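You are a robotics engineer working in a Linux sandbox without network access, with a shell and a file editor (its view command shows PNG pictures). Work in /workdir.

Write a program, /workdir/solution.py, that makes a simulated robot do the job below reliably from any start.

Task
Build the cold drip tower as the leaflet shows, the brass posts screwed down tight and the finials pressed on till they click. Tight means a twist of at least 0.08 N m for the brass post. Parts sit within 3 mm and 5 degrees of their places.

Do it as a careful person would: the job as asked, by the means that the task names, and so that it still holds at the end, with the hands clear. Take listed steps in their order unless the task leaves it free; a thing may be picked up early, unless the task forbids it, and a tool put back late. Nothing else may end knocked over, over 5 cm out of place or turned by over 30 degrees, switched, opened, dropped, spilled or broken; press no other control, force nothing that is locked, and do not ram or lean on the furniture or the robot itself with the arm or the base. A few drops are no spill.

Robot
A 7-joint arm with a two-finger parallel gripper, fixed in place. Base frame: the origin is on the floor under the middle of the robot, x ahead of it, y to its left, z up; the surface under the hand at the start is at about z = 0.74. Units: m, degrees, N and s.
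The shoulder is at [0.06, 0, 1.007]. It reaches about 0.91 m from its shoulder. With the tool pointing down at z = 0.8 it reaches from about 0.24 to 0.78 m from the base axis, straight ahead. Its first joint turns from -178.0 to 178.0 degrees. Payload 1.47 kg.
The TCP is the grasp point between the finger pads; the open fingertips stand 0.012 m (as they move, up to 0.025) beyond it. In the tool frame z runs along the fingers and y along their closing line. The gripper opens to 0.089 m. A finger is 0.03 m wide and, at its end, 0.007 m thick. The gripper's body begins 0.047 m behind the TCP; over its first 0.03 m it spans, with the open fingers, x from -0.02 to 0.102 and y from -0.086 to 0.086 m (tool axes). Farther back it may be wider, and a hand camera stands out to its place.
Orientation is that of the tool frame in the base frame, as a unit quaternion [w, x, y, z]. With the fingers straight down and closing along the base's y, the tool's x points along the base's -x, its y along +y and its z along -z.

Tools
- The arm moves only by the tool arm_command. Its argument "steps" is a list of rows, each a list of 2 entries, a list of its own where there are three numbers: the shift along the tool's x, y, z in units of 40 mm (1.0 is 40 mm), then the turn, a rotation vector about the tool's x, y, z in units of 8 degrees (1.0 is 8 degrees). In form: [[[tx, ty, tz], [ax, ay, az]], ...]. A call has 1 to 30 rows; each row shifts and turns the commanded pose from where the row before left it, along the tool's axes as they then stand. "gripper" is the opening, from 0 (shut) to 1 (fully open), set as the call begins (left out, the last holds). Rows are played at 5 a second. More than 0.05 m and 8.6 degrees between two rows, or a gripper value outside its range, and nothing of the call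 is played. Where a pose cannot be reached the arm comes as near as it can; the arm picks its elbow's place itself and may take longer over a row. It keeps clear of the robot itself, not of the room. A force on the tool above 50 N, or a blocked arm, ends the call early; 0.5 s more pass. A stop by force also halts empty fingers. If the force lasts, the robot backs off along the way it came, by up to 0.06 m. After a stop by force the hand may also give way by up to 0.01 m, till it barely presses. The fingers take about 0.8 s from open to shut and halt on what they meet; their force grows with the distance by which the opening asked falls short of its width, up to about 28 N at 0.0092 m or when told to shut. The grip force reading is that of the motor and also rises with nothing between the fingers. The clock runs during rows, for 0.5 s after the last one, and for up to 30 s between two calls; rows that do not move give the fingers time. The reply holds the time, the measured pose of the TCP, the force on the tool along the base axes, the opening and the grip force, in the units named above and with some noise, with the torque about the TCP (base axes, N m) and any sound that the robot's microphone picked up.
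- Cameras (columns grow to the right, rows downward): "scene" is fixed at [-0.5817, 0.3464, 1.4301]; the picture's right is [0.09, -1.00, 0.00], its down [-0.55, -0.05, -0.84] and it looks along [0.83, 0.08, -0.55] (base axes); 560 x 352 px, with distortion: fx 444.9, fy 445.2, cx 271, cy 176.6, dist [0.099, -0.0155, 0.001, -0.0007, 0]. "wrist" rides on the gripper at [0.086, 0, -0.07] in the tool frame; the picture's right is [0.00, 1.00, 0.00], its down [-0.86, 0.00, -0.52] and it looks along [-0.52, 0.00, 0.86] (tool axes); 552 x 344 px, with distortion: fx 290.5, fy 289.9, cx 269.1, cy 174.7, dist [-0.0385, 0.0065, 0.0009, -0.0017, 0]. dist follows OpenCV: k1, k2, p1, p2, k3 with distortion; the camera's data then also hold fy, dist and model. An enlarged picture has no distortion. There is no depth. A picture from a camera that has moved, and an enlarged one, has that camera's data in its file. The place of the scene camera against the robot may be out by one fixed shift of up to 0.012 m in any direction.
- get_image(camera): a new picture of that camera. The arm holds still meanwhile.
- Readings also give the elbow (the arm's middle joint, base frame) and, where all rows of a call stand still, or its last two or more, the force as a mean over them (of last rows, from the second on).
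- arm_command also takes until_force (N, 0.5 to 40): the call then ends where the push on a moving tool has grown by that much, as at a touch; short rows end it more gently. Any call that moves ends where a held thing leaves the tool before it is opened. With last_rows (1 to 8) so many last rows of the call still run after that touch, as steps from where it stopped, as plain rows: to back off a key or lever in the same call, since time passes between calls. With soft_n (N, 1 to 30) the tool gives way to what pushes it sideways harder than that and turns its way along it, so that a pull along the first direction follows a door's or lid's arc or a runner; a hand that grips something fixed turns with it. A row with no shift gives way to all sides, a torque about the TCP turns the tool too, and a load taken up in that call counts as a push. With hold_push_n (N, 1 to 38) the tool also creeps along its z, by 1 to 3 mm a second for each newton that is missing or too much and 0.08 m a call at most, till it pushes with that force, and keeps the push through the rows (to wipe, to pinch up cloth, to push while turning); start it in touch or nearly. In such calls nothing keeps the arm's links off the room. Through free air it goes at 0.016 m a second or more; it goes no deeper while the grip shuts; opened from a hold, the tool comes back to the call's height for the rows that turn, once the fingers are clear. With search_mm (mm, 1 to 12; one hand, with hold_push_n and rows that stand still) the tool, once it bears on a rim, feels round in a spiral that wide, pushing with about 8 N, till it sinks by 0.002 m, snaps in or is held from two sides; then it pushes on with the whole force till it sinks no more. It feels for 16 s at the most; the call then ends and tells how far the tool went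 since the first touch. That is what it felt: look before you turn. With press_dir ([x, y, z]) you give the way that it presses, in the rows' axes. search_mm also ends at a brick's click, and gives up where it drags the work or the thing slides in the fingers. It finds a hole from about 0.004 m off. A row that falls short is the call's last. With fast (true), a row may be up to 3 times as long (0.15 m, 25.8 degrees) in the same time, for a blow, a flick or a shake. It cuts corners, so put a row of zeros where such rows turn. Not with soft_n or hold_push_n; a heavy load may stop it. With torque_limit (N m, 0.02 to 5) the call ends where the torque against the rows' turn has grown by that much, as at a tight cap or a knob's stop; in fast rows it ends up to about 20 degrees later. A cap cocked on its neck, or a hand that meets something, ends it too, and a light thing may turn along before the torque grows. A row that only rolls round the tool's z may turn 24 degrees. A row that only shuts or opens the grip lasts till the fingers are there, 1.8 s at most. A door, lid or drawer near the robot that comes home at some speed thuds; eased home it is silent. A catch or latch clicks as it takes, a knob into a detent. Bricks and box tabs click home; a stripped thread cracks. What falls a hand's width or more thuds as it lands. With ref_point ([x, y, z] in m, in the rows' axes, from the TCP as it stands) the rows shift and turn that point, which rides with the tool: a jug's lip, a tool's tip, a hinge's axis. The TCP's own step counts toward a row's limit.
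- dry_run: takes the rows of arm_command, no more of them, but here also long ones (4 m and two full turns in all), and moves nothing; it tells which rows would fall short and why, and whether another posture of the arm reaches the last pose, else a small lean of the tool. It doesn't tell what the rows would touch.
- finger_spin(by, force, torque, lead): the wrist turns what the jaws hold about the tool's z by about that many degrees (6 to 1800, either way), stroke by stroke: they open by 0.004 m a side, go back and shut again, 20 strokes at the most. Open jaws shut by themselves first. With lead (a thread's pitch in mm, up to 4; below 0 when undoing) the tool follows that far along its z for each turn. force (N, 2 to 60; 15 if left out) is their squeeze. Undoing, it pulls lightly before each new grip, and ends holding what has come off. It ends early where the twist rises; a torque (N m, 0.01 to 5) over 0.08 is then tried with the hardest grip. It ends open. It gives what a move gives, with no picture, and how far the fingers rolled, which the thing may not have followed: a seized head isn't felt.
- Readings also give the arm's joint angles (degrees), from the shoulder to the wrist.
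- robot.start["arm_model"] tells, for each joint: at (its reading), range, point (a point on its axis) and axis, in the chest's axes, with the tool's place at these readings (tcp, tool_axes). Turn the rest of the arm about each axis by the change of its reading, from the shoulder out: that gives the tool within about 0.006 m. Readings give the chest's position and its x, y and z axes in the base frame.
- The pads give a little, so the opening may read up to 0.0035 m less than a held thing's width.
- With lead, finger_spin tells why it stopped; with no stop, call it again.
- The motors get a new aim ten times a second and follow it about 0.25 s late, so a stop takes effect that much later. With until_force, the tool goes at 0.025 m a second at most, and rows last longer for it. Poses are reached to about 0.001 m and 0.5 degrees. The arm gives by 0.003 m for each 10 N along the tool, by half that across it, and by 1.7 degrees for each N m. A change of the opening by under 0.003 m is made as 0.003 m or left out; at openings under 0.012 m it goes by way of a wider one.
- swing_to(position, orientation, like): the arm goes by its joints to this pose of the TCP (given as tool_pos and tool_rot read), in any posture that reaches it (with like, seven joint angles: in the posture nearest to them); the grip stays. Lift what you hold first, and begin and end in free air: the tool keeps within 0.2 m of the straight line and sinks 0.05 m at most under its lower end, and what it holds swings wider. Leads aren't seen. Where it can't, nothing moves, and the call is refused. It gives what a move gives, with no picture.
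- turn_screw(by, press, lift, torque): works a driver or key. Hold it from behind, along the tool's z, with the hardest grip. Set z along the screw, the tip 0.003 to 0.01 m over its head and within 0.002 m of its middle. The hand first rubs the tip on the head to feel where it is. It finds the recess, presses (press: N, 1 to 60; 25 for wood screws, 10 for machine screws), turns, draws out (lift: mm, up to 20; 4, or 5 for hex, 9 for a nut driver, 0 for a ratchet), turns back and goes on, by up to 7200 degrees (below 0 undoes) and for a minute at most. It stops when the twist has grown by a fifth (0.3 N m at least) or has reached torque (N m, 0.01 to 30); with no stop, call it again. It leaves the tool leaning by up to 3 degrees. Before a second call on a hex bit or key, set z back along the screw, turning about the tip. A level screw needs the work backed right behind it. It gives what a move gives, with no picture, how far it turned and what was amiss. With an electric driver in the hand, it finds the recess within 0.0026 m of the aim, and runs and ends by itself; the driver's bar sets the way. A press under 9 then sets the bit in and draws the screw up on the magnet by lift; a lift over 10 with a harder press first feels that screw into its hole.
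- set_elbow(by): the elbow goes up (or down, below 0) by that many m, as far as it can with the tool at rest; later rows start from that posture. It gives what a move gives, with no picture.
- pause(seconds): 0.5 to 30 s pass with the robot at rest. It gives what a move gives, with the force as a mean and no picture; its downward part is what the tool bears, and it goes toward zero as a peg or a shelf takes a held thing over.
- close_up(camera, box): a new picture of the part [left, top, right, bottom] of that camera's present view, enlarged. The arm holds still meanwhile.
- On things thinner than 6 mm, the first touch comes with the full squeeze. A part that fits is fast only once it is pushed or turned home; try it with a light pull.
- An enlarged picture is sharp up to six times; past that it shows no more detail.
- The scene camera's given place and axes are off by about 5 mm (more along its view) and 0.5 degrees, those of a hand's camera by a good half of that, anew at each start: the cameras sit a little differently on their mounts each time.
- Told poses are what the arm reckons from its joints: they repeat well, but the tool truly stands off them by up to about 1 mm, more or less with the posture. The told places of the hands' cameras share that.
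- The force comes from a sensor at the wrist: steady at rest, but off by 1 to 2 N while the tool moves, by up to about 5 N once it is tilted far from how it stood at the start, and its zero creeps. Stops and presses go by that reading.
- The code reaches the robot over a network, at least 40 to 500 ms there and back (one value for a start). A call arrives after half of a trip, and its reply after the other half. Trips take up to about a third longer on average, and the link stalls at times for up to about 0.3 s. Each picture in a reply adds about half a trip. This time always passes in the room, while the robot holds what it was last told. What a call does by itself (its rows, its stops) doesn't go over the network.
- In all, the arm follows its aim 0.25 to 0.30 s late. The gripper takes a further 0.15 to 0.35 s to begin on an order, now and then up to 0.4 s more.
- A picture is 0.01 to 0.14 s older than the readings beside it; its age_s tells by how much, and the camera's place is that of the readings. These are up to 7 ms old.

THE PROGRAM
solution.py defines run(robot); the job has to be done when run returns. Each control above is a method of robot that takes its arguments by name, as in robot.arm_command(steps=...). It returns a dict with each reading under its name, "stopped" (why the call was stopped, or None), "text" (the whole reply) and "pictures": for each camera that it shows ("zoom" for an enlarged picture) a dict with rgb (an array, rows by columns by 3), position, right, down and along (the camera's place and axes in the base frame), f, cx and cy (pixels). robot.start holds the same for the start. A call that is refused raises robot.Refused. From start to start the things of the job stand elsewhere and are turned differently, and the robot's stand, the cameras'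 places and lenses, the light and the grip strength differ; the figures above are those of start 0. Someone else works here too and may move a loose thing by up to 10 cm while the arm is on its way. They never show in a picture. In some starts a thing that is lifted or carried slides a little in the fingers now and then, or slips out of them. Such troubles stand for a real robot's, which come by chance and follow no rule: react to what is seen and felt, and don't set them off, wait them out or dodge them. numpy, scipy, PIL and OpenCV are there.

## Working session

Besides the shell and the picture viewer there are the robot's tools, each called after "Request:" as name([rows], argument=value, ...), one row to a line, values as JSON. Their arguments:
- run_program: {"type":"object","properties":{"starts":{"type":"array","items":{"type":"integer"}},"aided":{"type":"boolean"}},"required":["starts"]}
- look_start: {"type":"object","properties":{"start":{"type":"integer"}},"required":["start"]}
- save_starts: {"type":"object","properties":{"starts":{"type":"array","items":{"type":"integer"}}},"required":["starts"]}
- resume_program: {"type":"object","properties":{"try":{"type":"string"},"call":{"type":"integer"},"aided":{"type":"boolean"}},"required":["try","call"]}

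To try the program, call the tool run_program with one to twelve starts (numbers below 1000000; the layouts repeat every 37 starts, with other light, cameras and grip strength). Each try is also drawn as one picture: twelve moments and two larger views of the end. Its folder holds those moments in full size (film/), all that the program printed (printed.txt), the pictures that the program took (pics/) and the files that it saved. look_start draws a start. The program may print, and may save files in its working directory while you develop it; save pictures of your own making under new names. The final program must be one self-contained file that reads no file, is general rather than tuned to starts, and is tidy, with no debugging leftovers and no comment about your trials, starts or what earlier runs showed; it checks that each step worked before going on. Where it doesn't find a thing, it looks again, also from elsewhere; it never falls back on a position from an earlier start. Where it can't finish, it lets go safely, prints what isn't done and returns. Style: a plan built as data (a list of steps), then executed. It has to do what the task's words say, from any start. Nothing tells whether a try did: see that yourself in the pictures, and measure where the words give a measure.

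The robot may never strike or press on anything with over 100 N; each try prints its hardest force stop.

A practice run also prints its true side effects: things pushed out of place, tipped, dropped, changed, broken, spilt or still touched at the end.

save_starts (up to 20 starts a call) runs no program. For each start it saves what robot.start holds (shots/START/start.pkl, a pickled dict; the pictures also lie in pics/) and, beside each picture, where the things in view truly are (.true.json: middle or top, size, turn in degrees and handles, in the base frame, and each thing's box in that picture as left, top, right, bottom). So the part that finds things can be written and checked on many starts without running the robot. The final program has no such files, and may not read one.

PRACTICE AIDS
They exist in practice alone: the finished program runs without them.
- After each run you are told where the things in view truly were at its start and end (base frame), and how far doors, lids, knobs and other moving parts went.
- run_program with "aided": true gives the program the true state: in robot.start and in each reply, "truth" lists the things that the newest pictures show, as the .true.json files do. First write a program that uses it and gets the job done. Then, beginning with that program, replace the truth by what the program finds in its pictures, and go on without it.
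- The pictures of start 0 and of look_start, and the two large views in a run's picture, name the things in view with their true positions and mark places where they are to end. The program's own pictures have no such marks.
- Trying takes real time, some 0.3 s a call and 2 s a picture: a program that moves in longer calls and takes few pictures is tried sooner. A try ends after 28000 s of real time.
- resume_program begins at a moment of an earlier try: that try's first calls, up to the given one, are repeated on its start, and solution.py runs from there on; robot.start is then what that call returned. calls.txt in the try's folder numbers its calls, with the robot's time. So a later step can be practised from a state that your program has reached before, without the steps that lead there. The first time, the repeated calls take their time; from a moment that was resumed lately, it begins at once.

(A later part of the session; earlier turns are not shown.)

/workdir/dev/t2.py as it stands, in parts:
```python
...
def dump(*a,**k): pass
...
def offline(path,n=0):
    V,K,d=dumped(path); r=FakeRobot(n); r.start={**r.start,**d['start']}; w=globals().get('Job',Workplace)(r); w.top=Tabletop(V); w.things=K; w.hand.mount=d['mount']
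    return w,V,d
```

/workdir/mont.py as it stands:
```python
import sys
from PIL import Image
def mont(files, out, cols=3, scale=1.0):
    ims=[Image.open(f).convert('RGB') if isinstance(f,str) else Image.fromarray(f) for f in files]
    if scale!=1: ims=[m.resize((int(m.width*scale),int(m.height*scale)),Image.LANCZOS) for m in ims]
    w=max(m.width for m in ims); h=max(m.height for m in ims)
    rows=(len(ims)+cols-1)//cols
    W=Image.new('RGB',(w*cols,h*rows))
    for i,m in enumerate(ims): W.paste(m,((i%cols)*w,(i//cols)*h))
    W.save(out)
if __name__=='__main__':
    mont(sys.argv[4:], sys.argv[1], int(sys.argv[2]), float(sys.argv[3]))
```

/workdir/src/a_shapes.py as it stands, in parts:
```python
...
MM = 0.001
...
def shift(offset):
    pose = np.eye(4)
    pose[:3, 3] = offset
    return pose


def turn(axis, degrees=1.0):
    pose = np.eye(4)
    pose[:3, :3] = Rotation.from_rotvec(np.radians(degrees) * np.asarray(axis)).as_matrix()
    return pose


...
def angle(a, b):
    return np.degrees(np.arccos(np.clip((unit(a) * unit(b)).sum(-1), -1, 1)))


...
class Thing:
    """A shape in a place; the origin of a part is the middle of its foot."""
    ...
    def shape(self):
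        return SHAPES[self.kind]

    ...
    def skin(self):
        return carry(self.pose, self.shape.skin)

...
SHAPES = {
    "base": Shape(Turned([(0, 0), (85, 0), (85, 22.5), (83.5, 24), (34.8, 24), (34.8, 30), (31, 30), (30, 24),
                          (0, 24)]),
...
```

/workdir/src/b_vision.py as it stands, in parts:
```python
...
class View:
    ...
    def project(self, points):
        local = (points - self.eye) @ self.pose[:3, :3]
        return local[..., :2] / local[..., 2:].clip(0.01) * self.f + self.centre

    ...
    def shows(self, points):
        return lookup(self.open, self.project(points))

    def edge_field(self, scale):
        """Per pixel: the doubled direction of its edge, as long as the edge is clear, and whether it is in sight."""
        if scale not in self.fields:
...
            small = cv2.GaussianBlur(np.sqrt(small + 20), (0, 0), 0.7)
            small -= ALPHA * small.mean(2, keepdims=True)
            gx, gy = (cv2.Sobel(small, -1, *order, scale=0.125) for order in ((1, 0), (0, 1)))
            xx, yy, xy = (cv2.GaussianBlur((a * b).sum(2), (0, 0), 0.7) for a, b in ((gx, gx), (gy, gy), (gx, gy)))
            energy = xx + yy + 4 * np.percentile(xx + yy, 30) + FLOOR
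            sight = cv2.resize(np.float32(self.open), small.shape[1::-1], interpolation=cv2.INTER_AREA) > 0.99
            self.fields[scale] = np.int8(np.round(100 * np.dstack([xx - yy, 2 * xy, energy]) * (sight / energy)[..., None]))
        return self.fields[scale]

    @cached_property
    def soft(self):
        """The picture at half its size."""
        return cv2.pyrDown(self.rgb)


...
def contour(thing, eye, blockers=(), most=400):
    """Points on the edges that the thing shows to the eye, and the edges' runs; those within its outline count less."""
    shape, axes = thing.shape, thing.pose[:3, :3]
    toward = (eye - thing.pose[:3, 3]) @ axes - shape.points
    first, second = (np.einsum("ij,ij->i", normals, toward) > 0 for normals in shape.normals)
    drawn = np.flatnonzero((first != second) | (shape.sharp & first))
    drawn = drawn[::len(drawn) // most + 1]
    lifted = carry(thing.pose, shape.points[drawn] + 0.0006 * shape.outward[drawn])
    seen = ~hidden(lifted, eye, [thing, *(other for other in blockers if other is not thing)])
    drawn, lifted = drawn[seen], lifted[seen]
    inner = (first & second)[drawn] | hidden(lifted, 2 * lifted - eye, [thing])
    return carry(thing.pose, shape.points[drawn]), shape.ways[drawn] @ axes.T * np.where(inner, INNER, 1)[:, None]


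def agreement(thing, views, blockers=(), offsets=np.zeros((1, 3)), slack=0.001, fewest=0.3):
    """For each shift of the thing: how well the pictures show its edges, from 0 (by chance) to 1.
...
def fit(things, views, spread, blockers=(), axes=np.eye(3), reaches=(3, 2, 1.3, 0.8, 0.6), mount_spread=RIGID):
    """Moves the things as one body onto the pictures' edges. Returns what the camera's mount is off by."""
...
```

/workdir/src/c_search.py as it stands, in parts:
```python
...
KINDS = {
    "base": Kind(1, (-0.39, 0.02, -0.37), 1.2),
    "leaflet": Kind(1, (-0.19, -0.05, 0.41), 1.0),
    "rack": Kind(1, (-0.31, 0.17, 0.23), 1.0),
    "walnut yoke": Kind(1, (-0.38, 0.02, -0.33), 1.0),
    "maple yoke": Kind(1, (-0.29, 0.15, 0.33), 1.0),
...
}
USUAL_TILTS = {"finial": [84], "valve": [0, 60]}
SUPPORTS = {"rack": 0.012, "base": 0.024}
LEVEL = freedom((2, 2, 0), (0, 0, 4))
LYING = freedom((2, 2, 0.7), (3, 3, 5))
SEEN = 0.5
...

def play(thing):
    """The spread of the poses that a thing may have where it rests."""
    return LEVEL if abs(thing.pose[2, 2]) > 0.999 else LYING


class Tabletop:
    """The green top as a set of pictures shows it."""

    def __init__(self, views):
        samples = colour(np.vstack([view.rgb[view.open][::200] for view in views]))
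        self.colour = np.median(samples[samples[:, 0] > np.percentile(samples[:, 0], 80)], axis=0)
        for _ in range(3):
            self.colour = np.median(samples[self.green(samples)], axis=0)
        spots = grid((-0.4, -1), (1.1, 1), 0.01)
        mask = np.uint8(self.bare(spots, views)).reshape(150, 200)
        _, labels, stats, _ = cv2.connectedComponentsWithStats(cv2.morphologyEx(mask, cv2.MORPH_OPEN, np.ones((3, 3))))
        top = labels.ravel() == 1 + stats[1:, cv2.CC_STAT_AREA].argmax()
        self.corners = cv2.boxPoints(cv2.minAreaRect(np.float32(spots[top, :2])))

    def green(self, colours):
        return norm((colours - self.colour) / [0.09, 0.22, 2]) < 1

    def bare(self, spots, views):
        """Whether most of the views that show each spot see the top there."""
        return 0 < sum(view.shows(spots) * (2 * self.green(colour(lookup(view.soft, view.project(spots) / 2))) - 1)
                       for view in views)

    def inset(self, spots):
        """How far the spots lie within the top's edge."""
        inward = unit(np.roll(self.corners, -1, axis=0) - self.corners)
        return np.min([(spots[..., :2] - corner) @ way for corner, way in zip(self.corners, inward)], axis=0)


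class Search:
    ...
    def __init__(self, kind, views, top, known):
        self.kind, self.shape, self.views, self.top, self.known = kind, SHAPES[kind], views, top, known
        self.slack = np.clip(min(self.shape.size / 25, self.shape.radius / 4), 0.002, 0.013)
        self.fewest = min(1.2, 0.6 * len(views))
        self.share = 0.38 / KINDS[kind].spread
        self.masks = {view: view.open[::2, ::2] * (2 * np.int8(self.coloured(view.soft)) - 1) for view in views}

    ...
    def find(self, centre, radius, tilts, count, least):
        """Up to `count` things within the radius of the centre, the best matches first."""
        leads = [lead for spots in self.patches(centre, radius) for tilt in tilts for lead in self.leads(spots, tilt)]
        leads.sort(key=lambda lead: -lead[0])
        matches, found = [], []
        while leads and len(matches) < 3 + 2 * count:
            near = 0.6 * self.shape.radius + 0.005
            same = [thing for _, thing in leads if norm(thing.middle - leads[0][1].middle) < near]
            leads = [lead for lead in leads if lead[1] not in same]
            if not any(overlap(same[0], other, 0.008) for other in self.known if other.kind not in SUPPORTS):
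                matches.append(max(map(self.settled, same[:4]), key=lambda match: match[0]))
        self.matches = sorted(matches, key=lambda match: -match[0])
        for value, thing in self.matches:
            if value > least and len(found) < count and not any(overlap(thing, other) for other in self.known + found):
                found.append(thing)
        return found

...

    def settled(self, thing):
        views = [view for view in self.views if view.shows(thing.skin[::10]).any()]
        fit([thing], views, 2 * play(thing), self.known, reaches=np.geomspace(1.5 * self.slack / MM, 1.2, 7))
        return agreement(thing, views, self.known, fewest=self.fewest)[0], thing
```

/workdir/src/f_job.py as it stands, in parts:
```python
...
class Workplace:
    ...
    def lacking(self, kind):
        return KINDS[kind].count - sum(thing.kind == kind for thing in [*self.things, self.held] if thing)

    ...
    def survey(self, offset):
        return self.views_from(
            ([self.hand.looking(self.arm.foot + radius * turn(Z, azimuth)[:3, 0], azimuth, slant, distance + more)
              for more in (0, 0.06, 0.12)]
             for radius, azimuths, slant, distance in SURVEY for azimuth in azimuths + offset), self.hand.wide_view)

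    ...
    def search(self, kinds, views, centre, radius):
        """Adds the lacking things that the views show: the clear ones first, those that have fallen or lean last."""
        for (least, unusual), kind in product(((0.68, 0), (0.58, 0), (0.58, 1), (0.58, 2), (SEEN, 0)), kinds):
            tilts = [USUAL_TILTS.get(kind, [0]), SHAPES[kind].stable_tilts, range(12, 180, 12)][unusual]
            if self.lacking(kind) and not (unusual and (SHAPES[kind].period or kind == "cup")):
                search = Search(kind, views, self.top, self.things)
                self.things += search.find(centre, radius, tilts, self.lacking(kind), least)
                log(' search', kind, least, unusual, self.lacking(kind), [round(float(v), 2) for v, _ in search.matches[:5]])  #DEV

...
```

```bash
cd /workdir && python3 - <<'E'
p='src/b_vision.py'; s=open(p).read()
s=s.replace("ALPHA * small","0.6 * small").replace("+ FLOOR\n","+ 0.0015\n").replace("inner, INNER, 1","inner, 0.25, 1")
s=s.replace('''    @cached_property
    def soft(self):''','''    def without(self, things):
        """The same view with the pixels of these things out of sight."""
        view, free = copy(self), np.uint8(self.open)
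        for thing in things:
            if self.shows(thing.skin).any():
                cv2.fillConvexPoly(free, cv2.convexHull(np.int32(self.project(thing.skin) + 0.5)), 0)
        view.open = cv2.erode(free, np.ones((3, 3))) > 0
        return view

    @cached_property
    def soft(self):''')
open(p,'w').write(s)
p='src/c_search.py'; s=open(p).read()
s=s.replace('"finial": [84]','"finial": [84, 0]')
s=s.replace("""        self.kind, self.shape, self.views, self.top, self.known = kind, SHAPES[kind], views, top, known
""","""        self.kind, self.shape, self.top, self.known = kind, SHAPES[kind], top, known
        opaque = [thing for thing in known if not thing.shape.period and not thing.kind.endswith("cylinder")]
        self.views = views = [view.without(opaque) for view in views]
""")
a=s.index("def play("); b=s.index("class Tabletop")
s=s[:a]+'''def settle(thing, views, known, reach, fewest):
    """Fits a loose thing to the views, a lying one also end for end; returns how well it then agrees."""
    views = [view for view in views if view.shows(thing.skin[::10]).any()]
    lying = abs(thing.pose[2, 2]) < 0.999
    rivals = [Thing(thing.kind, shift(thing.middle) @ turn(Z, yaw) @ shift(-thing.middle) @ thing.pose)
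              for yaw in (0, 180)[:1 + lying]]
    for rival in rivals:
        fit([rival], views, (LYING if lying else LEVEL) * len(views), known, reaches=np.geomspace(reach, 0.8, 7))
    values = [agreement(rival, views, known, fewest=fewest)[0] for rival in rivals]
    thing.pose = rivals[np.argmax(values)].pose
    return max(values)


'''+s[b:]
s=s[:s.index("\n    def settled(")]
s=s.replace("""                matches.append(max(map(self.settled, same[:4]), key=lambda match: match[0]))
""","""                matches += [(settle(thing, self.views, self.known, 1.5 * self.slack / MM, self.fewest), thing)
                            for thing in same[:3]]
""").replace("len(matches) < 3 + 2 * count","len(matches) < 6 + 6 * count")
s=s.replace("(LYING if lying else LEVEL) * len(views)","(LYING if lying else LEVEL) * np.clip(len(views), 1, 2)")
open(p,'w').write(s)
p='src/f_job.py'; s=open(p).read()
s=s.replace("((0.68, 0), (0.58, 0), (0.58, 1), (0.58, 2), (SEEN, 0))","((0.7, 0), (0.55, 0), (SEEN, 1), (SEEN, 2), (0.45, 0))").replace("search.matches[:5]","search.matches[:12]")
open(p,'w').write(s)
E
cat > /tmp/g.py <<'E'
exec(open('/workdir/dev/t2.py').read())
for n in map(int,sys.argv[1:]):
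    w,V,d=offline(f'013_start{n}/survey.pkl',n); w.things=w.things[:2]; t=time.time(); L=[]
    def log(*a): L.append(a[1:])
    w.search(KINDS,V,w.arm.foot,.95)
    print(n,round(time.time()-t),{k: w.lacking(k) for k in KINDS if w.lacking(k)},[a for a in L if a[1]<.68])
    d['things']=[(k.kind,k.pose) for k in w.things]; pickle.dump(d,open(f'/workdir/runs/013_start{n}/survey.pkl','wb'))
    print('  ',[(k.kind,(k.middle*1000).round().tolist(),int(angle(k.pose[:3,2],Z)),float(agreement(k,V,w.things)[0].round(2))) for k in w.things if k.kind in ('finial','valve')],flush=True)
E
python3 /tmp/g.py 0 3 5 6 7 > /tmp/o1 & python3 /tmp/g.py 1 10 8 11 > /tmp/o2; wait; cat /tmp/o1 /tmp/o2
```

```text
Still running in the background as job /tmp/bash_jobs.1000/a2ebc0e22d7b (pid 12777).
```

```bash
cd /workdir && cat /tmp/o1 /tmp/o2 | head -150; cat /tmp/bash_jobs.1000/a2ebc0e22d7b/stderr | tail; cat /tmp/g.py; wc -l src/*.py dev/*.py
```

```text
0 79 {} [('brew cylinder', 0.55, 0, 0, [0.68, 0.63, 0.23, 0.22, 0.2, 0.19, 0.15, 0.12, 0.12, 0.09, 0.08, 0.07])]
   [('valve', [173.0, 320.0, 765.0], 0, 0.85), ('finial', [188.0, 425.0, 750.0], 83, 0.9), ('finial', [73.0, 372.0, 750.0], 81, 0.89), ('finial', [210.0, 764.0, 750.0], 78, 0.86)]
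3 84 {} []
   [('valve', [493.0, 476.0, 765.0], 0, 0.91), ('finial', [425.0, 582.0, 750.0], 84, 0.91), ('finial', [103.0, 447.0, 751.0], 82, 0.9), ('finial', [181.0, 465.0, 755.0], 0, 0.89)]
5 88 {} []
   [('valve', [261.0, -70.0, 765.0], 0, 0.86), ('finial', [512.0, 88.0, 750.0], 83, 0.87), ('finial', [435.0, 265.0, 762.0], 84, 0.86), ('finial', [575.0, 125.0, 750.0], 81, 0.85)]
6 84 {} [('brew cylinder', 0.55, 0, 0, [0.59, 0.33, 0.24, 0.22, 0.19, 0.18, 0.17, 0.16, 0.15, 0.14, 0.1, 0.04])]
   [('valve', [363.0, 187.0, 765.0], 0, 0.85), ('finial', [656.0, 222.0, 750.0], 85, 0.86), ('finial', [314.0, -132.0, 751.0], 80, 0.85), ('finial', [575.0, 69.0, 750.0], 85, 0.79)]
7 96 {} [('water cylinder', 0.55, 0, 0, [0.69, 0.33, 0.31, 0.3, 0.3, 0.24, 0.24, 0.2, 0.17, 0.15, 0.13, 0.08])]
   [('valve', [248.0, -236.0, 765.0], 0, 0.88), ('finial', [565.0, 165.0, 749.0], 84, 0.85), ('finial', [223.0, 264.0, 750.0], 82, 0.84), ('finial', [299.0, 307.0, 750.0], 84, 0.84)]
1 303 {'valve': 1} [('brew cylinder', 0.55, 0, 0, [0.67, 0.27, 0.27, 0.26, 0.24, 0.22, 0.2, 0.19, 0.18, 0.16, 0.15, 0.08]), ('valve', 0.55, 0, 1, [0.26, 0.2, 0.2, 0.19, 0.19, 0.19, 0.18, 0.18, 0.17, 0.16, 0.12, 0.12]), ('valve', 0.5, 1, 1, [0.3, 0.26, 0.26, 0.25, 0.24, 0.24, 0.21, 0.21, 0.2, 0.2, 0.17, 0.14]), ('valve', 0.5, 2, 1, [0.29, 0.28, 0.24, 0.23, 0.22, 0.21, 0.19, 0.19, 0.19, 0.18, 0.18, 0.09]), ('valve', 0.45, 0, 1, [0.26, 0.2, 0.2, 0.19, 0.19, 0.19, 0.18, 0.18, 0.17, 0.16, 0.12, 0.12])]
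   [('finial', [239.0, 360.0, 750.0], 85, 0.86), ('finial', [581.0, 341.0, 749.0], 83, 0.86), ('finial', [408.0, 153.0, 750.0], 84, 0.85)]
10 84 {} [('brew cylinder', 0.55, 0, 0, [0.67, 0.64, 0.21, 0.21, 0.19, 0.17, 0.16, 0.13, 0.13, 0.11, 0.1, 0.07])]
   [('valve', [537.0, 396.0, 765.0], 0, 0.89), ('finial', [334.0, 641.0, 751.0], 81, 0.86), ('finial', [305.0, 686.0, 751.0], 81, 0.85), ('finial', [369.0, 186.0, 750.0], 85, 0.83)]
8 104 {} [('brew cylinder', 0.55, 0, 0, [0.62, 0.24, 0.24, 0.2, 0.17, 0.17, 0.17, 0.17, 0.16, 0.14, 0.12, 0.1])]
   [('valve', [454.0, 206.0, 764.0], 0, 0.87), ('finial', [591.0, 451.0, 749.0], 81, 0.91), ('finial', [507.0, 241.0, 749.0], 84, 0.84), ('finial', [332.0, 365.0, 762.0], 86, 0.78)]
11 103 {} [('brew cylinder', 0.55, 0, 0, [0.61, 0.28, 0.2, 0.19, 0.18, 0.16, 0.14, 0.14, 0.11, 0.1, 0.1, 0.05])]
   [('valve', [246.0, -1.0, 764.0], 0, 0.85), ('finial', [360.0, 479.0, 750.0], 85, 0.92), ('finial', [548.0, 75.0, 750.0], 84, 0.86), ('finial', [466.0, 372.0, 750.0], 83, 0.79)]
exec(open('/workdir/dev/t2.py').read())
for n in map(int,sys.argv[1:]):
    w,V,d=offline(f'013_start{n}/survey.pkl',n); w.things=w.things[:2]; t=time.time(); L=[]
    def log(*a): L.append(a[1:])
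    w.search(KINDS,V,w.arm.foot,.95)
    print(n,round(time.time()-t),{k: w.lacking(k) for k in KINDS if w.lacking(k)},[a for a in L if a[1]<.68])
    d['things']=[(k.kind,k.pose) for k in w.things]; pickle.dump(d,open(f'/workdir/runs/013_start{n}/survey.pkl','wb'))
    print('  ',[(k.kind,(k.middle*1000).round().tolist(),int(angle(k.pose[:3,2],Z)),float(agreement(k,V,w.things)[0].round(2))) for k in w.things if k.kind in ('finial','valve')],flush=True)
  286 src/a_shapes.py
  232 src/b_vision.py
  158 src/c_search.py
  212 src/d_motion.py
  154 src/e_holds.py
  196 src/f_job.py
   14 dev/e1.py
   34 dev/e2.py
   22 dev/e3.py
   37 dev/e4.py
   48 dev/e5.py
   19 dev/e6.py
   36 dev/e7.py
    6 dev/e8.py
   11 dev/hooks.py
   69 dev/lib0.py
   78 dev/lib1.py
   59 dev/meas.py
    9 dev/show.py
   15 dev/t1.py
   51 dev/t2.py
 1746 total
```

```bash
cd /workdir && cat src/a_shapes.py src/b_vision.py
```

```text
"""Builds the cold drip tower of the leaflet.

The wrist camera finds every thing by matching the edges of a model of it. The steps of PLAN are then done
one by one: look again, choose a hold that is free at both ends, carry, set down by touch, check.
Lengths are in metres and angles in degrees, except that shapes and holds are written in millimetres.
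"""
from collections import namedtuple
from copy import copy
from dataclasses import dataclass
from functools import cache, cached_property
from itertools import product

import cv2
import numpy as np
from scipy.ndimage import maximum_filter1d, uniform_filter1d
from scipy.spatial.transform import Rotation, Slerp

cv2.setNumThreads(1)

MM = 0.001
TABLE = 0.74
X, Y, Z = np.eye(3)


# ---------------------------------------------------------------- poses (4 x 4 matrices)

def shift(offset):
    pose = np.eye(4)
    pose[:3, 3] = offset
    return pose


def turn(axis, degrees=1.0):
    pose = np.eye(4)
    pose[:3, :3] = Rotation.from_rotvec(np.radians(degrees) * np.asarray(axis)).as_matrix()
    return pose


def inverse(pose):
    return np.linalg.inv(pose)


def carry(poses, points):
    """The points as moved by a pose, or by each of several."""
    return points @ np.swapaxes(poses[..., :3, :3], -1, -2) + poses[..., None, :3, 3]


def norm(vectors):
    return np.linalg.norm(vectors, axis=-1)


def unit(vectors):
    return vectors / np.maximum(norm(vectors), 1e-12)[..., None]


def rotation_vector(start, end):
    return Rotation.from_matrix(start[:3, :3].T @ end[:3, :3]).as_rotvec(degrees=True)


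def angle(a, b):
    return np.degrees(np.arccos(np.clip((unit(a) * unit(b)).sum(-1), -1, 1)))


def spaced(start, end, step):
    """Middles of equal pieces, none longer than step, of the line from start to end."""
    count = max(1, int(np.ceil(np.linalg.norm(np.subtract(end, start)) / step)))
    return np.linspace(start, end, 2 * count + 1)[1::2]


# ---------------------------------------------------------------- solids

class Outline:
    """Signed distance to closed plane curves, negative inside."""
    MARGIN = 100

    def __init__(self, loops):
        corners = np.vstack(loops)
        self.cell = max(0.25, np.ptp(corners, axis=0).max() / 500)
        self.low = corners.min(0) - self.MARGIN
        size = ((corners.max(0) + self.MARGIN - self.low) / self.cell).astype(int)
        inside = np.zeros(size[::-1], np.uint8)
        cv2.fillPoly(inside, [np.int32(16 * (loop - self.low) / self.cell) for loop in loops], 1, shift=4)
        outer, inner = (cv2.distanceTransform(m, cv2.DIST_L2, 5) for m in (1 - inside, inside))
        self.table = np.float16((outer - inner + inside) * self.cell)

    def __call__(self, a, b):
        column, row = (((v / MM - low) / self.cell + 0.5).astype(int).clip(0, size - 1)
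                       for v, low, size in zip((a, b), self.low, self.table.shape[::-1]))
        return self.table[row, column].astype(float) * MM


class Turned:
    """A body of revolution about z; the profile (r, z) runs with the material on its left.

    Each short piece of its edges is a row of four vectors: place, run, and the normals of the faces that meet.
    """

    def __init__(self, profile, place=np.eye(4), glass=False):
        profile = np.array(profile, float)
        self.place, self.glass = place, glass
        self.outline = Outline([profile, profile * [-1, 1]])
        step = np.clip(np.ptp(profile, axis=0).max() / 20, 1.5, 4)
        normals = unit(np.diff(profile, axis=0))[:, ::-1] * [1, -1]
        edges = []
        for corner, before, after in zip(profile[1:], normals, normals[1:]):
            around = spaced(0, 2 * np.pi, min(step / corner[0], 0.4))
            level = self.swept([2 * np.pi * corner[0] / len(around), 0], around + np.pi / 2)
            edges.append([self.swept(corner, around), level, self.swept(before, around), self.swept(after, around)])
        around, half = np.radians(np.arange(0, 360, 7.5)), np.radians(3.75)
        for start, end, normal in zip(profile, profile[1:], normals):
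            points = spaced(start, end, step)
            for point in points:
                edges.append([self.swept(point, around), self.swept((end - start) / len(points), around),
                              self.swept(normal, around - half), self.swept(normal, around + half)])
        self.edges = np.concatenate([np.stack(edge, 1) for edge in edges])

    @staticmethod
    def swept(point, around):
        return np.column_stack([point[0] * np.cos(around), point[0] * np.sin(around), point[1] + 0 * around])

    def distance(self, points):
        return self.outline(np.hypot(points[..., 0], points[..., 1]), points[..., 2])


class Slab:
    """A plate from z = 0 to its thickness; the loops (x, y) run with the material on their left."""

    def __init__(self, loops, thickness, place=np.eye(4)):
        loops = [np.array(loop, float) for loop in loops]
        self.place, self.half, self.glass = place, thickness * MM / 2, False
        self.outline = Outline(loops)
        step = max(3, np.ptp(loops[0], axis=0).max() / 40)
        edges = []
        for loop in loops:
            corners = np.column_stack([loop, np.zeros(len(loop))])
            ends = np.roll(corners, -1, axis=0)
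            normals = np.cross(unit(ends - corners), Z)
            for start, end, normal, before in zip(corners, ends, normals, np.roll(normals, 1, axis=0)):
                points, heights = spaced(start, end, step), spaced(0, thickness, step)
                for point in points:
                    edges.append([point, (end - start) / len(points), normal, -Z])
                    edges.append([point + thickness * Z, (end - start) / len(points), normal, Z])
                edges += [[start + z * Z, thickness / len(heights) * Z, before, normal] for z in heights]
        self.edges = np.array(edges)

    def distance(self, points):
        beside = self.outline(points[..., 0], points[..., 1])
        above = np.abs(points[..., 2] - self.half) - self.half
        return np.minimum(np.maximum(beside, above), 0) + np.hypot(beside.clip(0), above.clip(0))


class Shape:
    """A solid made of pieces, and of faint ones that aren't looked for in pictures.

    It looks the same after a turn by `period` about z (0: after any turn).
    """

    def __init__(self, *pieces, faint=(), period=0):
        self.pieces, self.period = (*pieces, *faint), period
        edges = []
        for piece in pieces:
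            placed = piece.edges @ piece.place[:3, :3].T
            placed[:, 0] = placed[:, 0] * MM + piece.place[:3, 3]
            edges.append(placed)
        self.points, self.ways, *self.normals = np.concatenate(edges).transpose(1, 0, 2)
        self.sharp = angle(*self.normals) > 35
        self.outward = unit(sum(self.normals))
        self.skin = self.points[np.unique(np.round(self.points / 0.006), axis=0, return_index=True)[1]]
        self.core = 0.35 * self.skin.mean(0) + 0.65 * self.skin[np.int32(spaced(0, len(self.skin), len(self.skin) / 17))]
        self.height = self.points[:, 2].max()
        self.radius = norm(self.points[:, :2]).max()
        self.size = np.hypot(2 * self.radius, self.height)

    def distance(self, points, with_glass=True):
        return np.min([piece.distance((points - piece.place[:3, 3]) @ piece.place[:3, :3])
                       for piece in self.pieces if with_glass or not piece.glass], axis=0)

    def resting(self, tilt):
        """Its pose on a level support at z = 0, with its middle over the origin."""
        pose = turn(Y, tilt) @ shift(-self.height / 2 * Z)
        return shift(-carry(pose, self.points)[:, 2].min() * Z) @ pose

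    @cached_property
    def stable_tilts(self):
        """The tilts at which it stays on a level support; upright comes first."""
        tilts = [0]
        if not self.period:
            section = np.float32([norm(self.points[:, :2]), self.points[:, 2]]).T
            hull = cv2.approxPolyDP(cv2.convexHull(np.vstack([section, section * np.float32([-1, 1])])), 3e-4, True)
            mass = [0, self.skin[:, 2].mean()]
            for start, end in zip(hull[:, 0], np.roll(hull[:, 0], -1, axis=0)):
                way = unit(end - start)
                tilt = np.degrees(np.arctan2(abs(way[1]), way[0]))
                footing = min(way @ (mass - start), way @ (end - mass))
                if way[1] > -0.01 and way[0] < 0.99 and footing > 0.1 * self.resting(tilt)[2, 3]:
                    tilts.append(tilt)
        return tilts

    def yaws(self, tilt, step):
        """Turns about the vertical, `step` apart, that give all the ways it can look at that tilt."""
        return spaced(0, self.period or (360 if 1 < tilt < 179 else 0), step)


@dataclass(eq=False)
class Thing:
    """A shape in a place; the origin of a part is the middle of its foot."""
    kind: str
    pose: np.ndarray

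    @property
    def shape(self):
        return SHAPES[self.kind]

    @property
    def middle(self):
        return self.pose[:3, 3] + self.pose[:3, 2] * self.shape.height / 2

    @property
    def skin(self):
        return carry(self.pose, self.shape.skin)

    def distance(self, points, with_glass=True):
        return self.shape.distance((points - self.pose[:3, 3]) @ self.pose[:3, :3], with_glass)


def arc(radius, first, last, centre=(0, 0)):
    around = np.radians(spaced(first, last, min(20, 170 / radius)))
    return np.column_stack([np.cos(around), np.sin(around)]) * radius + centre


def rectangle(left, near, right, far):
    return [(left, near), (right, near), (right, far), (left, far)]


def pegs(radius, height, feet):
    peg = Turned([(0, 0), (radius, 0), (radius, height - 1), (radius - 1, height), (0, height)])
    for foot in feet:
        peg.place = shift(np.array(foot) * MM)
        yield copy(peg)


def post(shoulder):
    top = shoulder + 23
    return Shape(Turned([(0, 14), (4.5, 14), (4.5, 0), (8.4, 0), (9, 0.6), (9, shoulder - 0.6), (8.4, shoulder),
                         (4, shoulder), (4, top - 2), (2.5, top), (0, top)]))


def yoke(bore):
    arm = np.vstack([arc(31.5, -60, -24.4), [(28.7, -13), (62, -13)], arc(13, -90, 90, (62, 0)),
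                     [(62, 13), (28.7, 13)], arc(31.5, 24.4, 60)])
    thirds = [turn(Z, degrees)[:2, :2].T for degrees in (0, 120, 240)]
    holes = [arc(5, 360, 0, (62, 0)) @ third for third in thirds]
    return Shape(Slab([np.vstack([arm @ third for third in thirds]), arc(bore, 360, 0), *holes], 12), period=120)


CORNERS = [turn(Z, degrees) @ shift(62 * MM * X) for degrees in (0, 120, 240)]
SHAPES = {
    "base": Shape(Turned([(0, 0), (85, 0), (85, 22.5), (83.5, 24), (34.8, 24), (34.8, 30), (31, 30), (30, 24),
                          (0, 24)]),
                  *pegs(4, 13.2, [corner[:3, 3] / MM + 24 * Z for corner in CORNERS]), period=120),
    "rack": Shape(Slab([rectangle(-100, -95, 100, 95)], 12),
                  faint=pegs(3.7, 8, product((-70, 0, 70), (-65, 0, 65), [12])), period=180),
    "leaflet": Shape(Slab([rectangle(-210, 0, 210, 300)], 3, turn(X, 60)),
                     Slab([rectangle(-210, 0, 210, 186)], 2), period=360),
    "robot": Shape(Turned([(0, 0), (70, 0), (70, 180), (95, 220), (95, 320), (0, 320)])),
    "cup": Shape(Turned([(0, 0), (30, 0), (30, 7), (16, 7), (16, 37), (10.5, 37), (10.5, 7), (0, 7)])),
    "brass post": post(88),
    "black post": post(105),
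    "walnut yoke": yoke(17.7),
    "maple yoke": yoke(9.8),
    "flask": Shape(Turned([(0, 0), (26.5, 0), (28, 1.5), (28, 46), (19.7, 62), (19.7, 72), (17, 72), (17, 62),
                           (0, 62)])),
    "brew cylinder": Shape(Turned([(0, 0), (16.5, 0), (16.5, 14), (26, 14), (26, 68.5), (23, 68.5), (23, 14.1),
                                   (0, 14.1)], glass=True),
                           Turned([(26, 18), (26, 16), (27, 16), (27, 20), (26, 20), (26, 18)])),
    "sieve": Shape(Turned([(0, 0), (20.5, 0), (22, 1.5), (22, 34), (27, 34), (27, 43), (19.3, 43), (18.3, 42),
                           (18.3, 3), (0, 3)])),
    "spreader": Shape(Turned([(0, 0), (17.5, 0), (17.5, 7.5), (24, 7.5), (24, 17), (0, 17)])),
    "finial": Shape(Turned([(0, 12), (4.5, 12), (4.5, 0), (8.5, 0), (9, 0.5), (9, 12.5), (10.2, 15), (10.8, 18.5),
                            (10.4, 22), (8.6, 25.8), (6, 28), (3, 29), (0, 29)])),
    "valve": Shape(Turned([(0, 0), (1.5, 0), (3, 13), (8, 13), (9, 14), (9, 29), (19, 29), (19, 39), (6, 39),
                           (6, 47.5), (4.5, 49), (0, 49)])),
    "water cylinder": Shape(Turned([(7, 5), (7, 0), (29, 0), (29, 10), (7, 10), (7, 5)]),
                            Turned([(29, 10), (29, 68), (26, 68), (26, 10)], glass=True)),
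    "lid": Shape(Turned([(0, 0), (24.5, 0), (24.5, 5), (29, 5), (29, 13), (10, 13), (10, 27), (8, 29), (0, 29)])),
}


# ---------------------------------------------------------------- the hand

FINGER = np.array([(0, 0), (8, 0), (8, -19), (13, -19), (14, -36), (24, -40), (34, -55), (34, -75), (0, -75)]) * MM
FINGER_HALF_WIDTH = 0.016
WIDEST = 0.089


def fingertip(opening):
    """How far the fingertips stand beyond the TCP: they swing on links of 55 mm."""
    return np.sqrt(0.055 ** 2 - (opening / 2 - 0.0089) ** 2) - 0.0294


def finger_sections(opening, outline, count):
    """Sections through both fingers, in the tool frame."""
    y, z = (outline + [opening / 2, fingertip(opening)]).T
    return np.array([np.column_stack([x + 0 * y, side * y, z]) for side in (-1, 1)
                     for x in np.linspace(-FINGER_HALF_WIDTH, FINGER_HALF_WIDTH, count)])


# ---------------------------------------------------------------- pictures

class View:
    """An undistorted picture of the wrist camera; `mount` corrects the camera's told place."""

    def __init__(self, picture, tool, opening, mount):
        self.rgb = np.uint8(picture["rgb"])
        self.f, self.centre = picture["f"], np.array([picture["cx"], picture["cy"]])
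        self.told, self.mount = camera_pose(picture), mount
        self.pose = self.told @ mount
        self.fields = {}
        blocked = np.ones(self.rgb.shape[:2], np.uint8)
        blocked[3:-3, 3:-3] = 0
        grown = FINGER + 0.001 * np.sign(FINGER - [0.004, -0.01])
        for section in carry(tool, finger_sections(opening, grown, 17)):
            cv2.fillPoly(blocked, [np.int32(self.project(section))], 1)
        self.open = cv2.dilate(blocked, np.ones((5, 5))) == 0

    @property
    def eye(self):
        return self.pose[:3, 3]

    def project(self, points):
        local = (points - self.eye) @ self.pose[:3, :3]
        return local[..., :2] / local[..., 2:].clip(0.01) * self.f + self.centre

    def across(self, points, ways):
        """Vectors in the picture, square to the edges that run through these points and as long as they look."""
        return (self.project(points + MM * ways) - self.project(points))[:, ::-1] * [1, -1]

    def pixel_size(self, point):
        return max(0.01, (point - self.eye) @ self.pose[:3, 2]) / self.f

    def shows(self, points):
        return lookup(self.open, self.project(points))

    def edge_field(self, scale):
        """Per pixel: the doubled direction of its edge, as long as the edge is clear, and whether it is in sight."""
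        if scale not in self.fields:
            small = cv2.resize(np.float32(self.rgb), None, fx=1 / scale, fy=1 / scale, interpolation=cv2.INTER_AREA)
            small = cv2.GaussianBlur(np.sqrt(small + 20), (0, 0), 0.7)
            small -= 0.6 * small.mean(2, keepdims=True)
            gx, gy = (cv2.Sobel(small, -1, *order, scale=0.125) for order in ((1, 0), (0, 1)))
            xx, yy, xy = (cv2.GaussianBlur((a * b).sum(2), (0, 0), 0.7) for a, b in ((gx, gx), (gy, gy), (gx, gy)))
            energy = xx + yy + 4 * np.percentile(xx + yy, 30) + 0.0015
            sight = cv2.resize(np.float32(self.open), small.shape[1::-1], interpolation=cv2.INTER_AREA) > 0.99
            self.fields[scale] = np.int8(np.round(100 * np.dstack([xx - yy, 2 * xy, energy]) * (sight / energy)[..., None]))
        return self.fields[scale]

    def without(self, things):
        """The same view with the pixels of these things out of sight."""
        view, free = copy(self), np.uint8(self.open)
        for thing in things:
            if self.shows(thing.skin).any():
                cv2.fillConvexPoly(free, cv2.convexHull(np.int32(self.project(thing.skin) + 0.5)), 0)
        view.open = cv2.erode(free, np.ones((3, 3))) > 0
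        return view

    @cached_property
    def soft(self):
        """The picture at half its size."""
        return cv2.pyrDown(self.rgb)


def colour(rgb):
    """The logarithms of green over red, of green over blue, and of green."""
    logs = np.log(rgb + np.float32(4))
    return logs[..., 1:2] - logs[..., [0, 2, 1]] * np.float32([1, 1, 0])


def camera_pose(picture):
    pose = shift(picture["position"])
    pose[:3, :3] = Rotation.from_matrix(np.column_stack([picture[k] for k in ("right", "down", "along")])).as_matrix()
    return pose


def lookup(image, pixels):
    column, row = ((pixels[..., i] + 0.5).astype(np.int32).clip(0, image.shape[1 - i] - 1) for i in (0, 1))
    return image[row, column]


def stitched(whole, tiles):
    """The whole picture at twice its size, with the detail of the enlarged tiles."""
    sharp = dict(whole, f=2 * whole["f"], cx=2 * whole["cx"], cy=2 * whole["cy"])
    size = 2 * np.array(whole["rgb"].shape[1::-1])

    def laid(picture, image):
        scale = sharp["f"] / picture["f"]
        onto = [[scale, 0, sharp["cx"] - scale * picture["cx"]], [0, scale, sharp["cy"] - scale * picture["cy"]]]
        return cv2.warpAffine(np.float32(image), np.array(onto), size, flags=cv2.INTER_CUBIC)

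    coarse = laid(whole, whole["rgb"])
    total, weights = 0.01 * coarse, 0.01
    for tile in tiles:
        inner = np.pad(np.ones(np.array(tile["rgb"].shape[:2]) - 6, np.uint8), 3)
        weight = laid(tile, cv2.distanceTransform(inner, cv2.DIST_C, 3).clip(0, 30))[..., None].clip(0)
        detail = laid(tile, tile["rgb"])
        total = total + weight * detail * (coarse * weight).sum((0, 1)) / (detail * weight).sum((0, 1))
        weights = weights + weight
    return dict(sharp, rgb=(total / weights + 0.5).clip(0, 255))


# ---------------------------------------------------------------- matching models to pictures

def hidden(points, eye, blockers):
    rays, behind = unit(eye - points), np.zeros(len(points), bool)
    for blocker in blockers:
        reach = blocker.shape.size / 2
        nearest = ((blocker.middle - points) * rays).sum(1)
        near = (norm(points + nearest[:, None] * rays - blocker.middle) < reach) & (nearest > -reach) & ~behind
        if near.any():
            steps = (nearest[near, None] + spaced(-reach, reach, max(0.0025, reach / 25))).clip(0)
            depths = blocker.distance(points[near, None] + steps[..., None] * rays[near, None], with_glass=False)
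            behind[near] = depths.min(1) < -0.0001
    return behind


def contour(thing, eye, blockers=(), most=400):
    """Points on the edges that the thing shows to the eye, and the edges' runs; those within its outline count less."""
    shape, axes = thing.shape, thing.pose[:3, :3]
    toward = (eye - thing.pose[:3, 3]) @ axes - shape.points
    first, second = (np.einsum("ij,ij->i", normals, toward) > 0 for normals in shape.normals)
    drawn = np.flatnonzero((first != second) | (shape.sharp & first))
    drawn = drawn[::len(drawn) // most + 1]
    lifted = carry(thing.pose, shape.points[drawn] + 0.0006 * shape.outward[drawn])
    seen = ~hidden(lifted, eye, [thing, *(other for other in blockers if other is not thing)])
    drawn, lifted = drawn[seen], lifted[seen]
    inner = (first & second)[drawn] | hidden(lifted, 2 * lifted - eye, [thing])
    return carry(thing.pose, shape.points[drawn]), shape.ways[drawn] @ axes.T * np.where(inner, 0.25, 1)[:, None]


def agreement(thing, views, blockers=(), offsets=np.zeros((1, 3)), slack=0.001, fewest=0.3):
    """For each shift of the thing: how well the pictures show its edges, from 0 (by chance) to 1.

    With less of it in sight than `fewest` whole contours, the value falls off.
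    """
    total, sight = np.zeros((2, len(offsets)))
    for view in views:
        if not view.shows(thing.skin[::10]).any():
            continue
        points, ways = contour(thing, view.eye, blockers, 400 if len(offsets) < 30 else 130)
        if len(points) < 8:
            continue
        across, pixels = view.across(points, ways), view.project(points + offsets[:, None])
        (nx, ny), weights = unit(across).T, norm(across) / norm(across).sum() * lookup(view.open, pixels)
        scale = 2 ** (round(2 * np.log2(max(1, slack / view.pixel_size(thing.middle)))) / 2)
        doubled_x, doubled_y, clear = np.moveaxis(lookup(view.edge_field(scale), (pixels + 0.5) / scale - 0.5), -1, 0)
        total += (weights * (doubled_x * (nx * nx - ny * ny) + doubled_y * (2 * nx * ny))).sum(1) / 100
        sight += (weights * clear).sum(1) / 100
    return total / np.maximum(sight, fewest)


def nearest_edges(view, pixels, across, reach):
    """How far along `across` the likeliest edge lies from each pixel, and how clear it is."""
    steps = np.arange(-int(2 * reach) - 4, int(2 * reach) + 5) / 2
    line = np.float32(pixels[:, None] + steps[:, None] * across[:, None])
    side = np.float32(across[:, None, ::-1] * [1, -1])
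    colours = np.mean([cv2.remap(view.rgb, line + k * side, None, cv2.INTER_CUBIC) for k in range(-2, 3)], axis=0)
    colours = cv2.GaussianBlur(colours, (5, 1), 1.0)
    slope = norm(colours[:, 2:] - colours[:, :-2])
    before, middle, after = slope[:, :-2], slope[:, 1:-1], slope[:, 2:]
    places = steps[2:-2] + (before - after) / np.minimum(before - 2 * middle + after, -1e-6) / 4
    clear = np.where((middle >= before) & (middle > after), middle ** 2 / (middle ** 2 + 50), 0)
    best = np.argmax(clear * np.exp(-2 * (places.clip(-99, 99) / reach) ** 2), axis=1)
    rows = np.arange(len(best))
    return places[rows, best].clip(-reach, reach), clear[rows, best]


def screw(values):
    return shift(values[:3]) @ turn(np.degrees(values[3:]))


def freedom(shifts, turns):
    """Spreads of a pose: along three axes in mm, about them in degrees."""
    return np.r_[np.multiply(shifts, MM), np.radians(turns)] + 1e-9


RIGID = freedom((0, 0, 0), (0, 0, 0))


def fit(things, views, spread, blockers=(), axes=np.eye(3), reaches=(3, 2, 1.3, 0.8, 0.6), mount_spread=RIGID):
    """Moves the things as one body onto the pictures' edges. Returns what the camera's mount is off by."""
    spreads, moved, mount = np.r_[spread, mount_spread], np.zeros(12), np.eye(4)
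    for reach in reaches:
        frame = shift(np.mean([thing.middle for thing in things], axis=0))
        frame[:3, :3] = axes
        slopes, gaps, weights = [np.zeros((0, 12))], [[]], [[]]
        for view, thing in product(views, things):
            points, ways = contour(thing, view.eye, [*blockers, *things])
            shown = view.shows(points)
            if shown.sum() < 5:
                continue
            points, across = points[shown], unit(view.across(points[shown], ways[shown]))
            pixels, size = view.project(points), view.pixel_size(thing.middle)
            span = max(1.5, reach * MM / size)
            gap, clear = nearest_edges(view, pixels, across, span)
            normal = np.column_stack([across, -(across * (pixels - view.centre)).sum(1) / view.f])
            pull = normal @ view.pose[:3, :3].T * (view.f / ((points - view.eye) @ view.pose[:3, 2]))[:, None]
            slopes.append(np.hstack([pull @ axes, np.cross(points - frame[:3, 3], pull) @ axes,
                                     -pull @ view.pose[:3, :3], -np.cross(points - view.eye, pull) @ view.pose[:3, :3]]))
            gaps.append(gap)
            weights.append(clear / (1 + (2.5 * gap / span) ** 2) / (1 + (0.0008 / size) ** 2))
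        slope, gap, weight = np.vstack(slopes) * spreads, np.concatenate(gaps), np.concatenate(weights)
        step = np.linalg.solve(slope.T * weight @ slope + np.eye(12), slope.T * weight @ gap - moved / spreads) * spreads
        moved += step
        for thing in things:
            thing.pose = frame @ screw(step[:6]) @ inverse(frame) @ thing.pose
        mount = mount @ screw(step[6:])
        for view in views:
            view.pose = view.pose @ screw(step[6:])
    return mount
```

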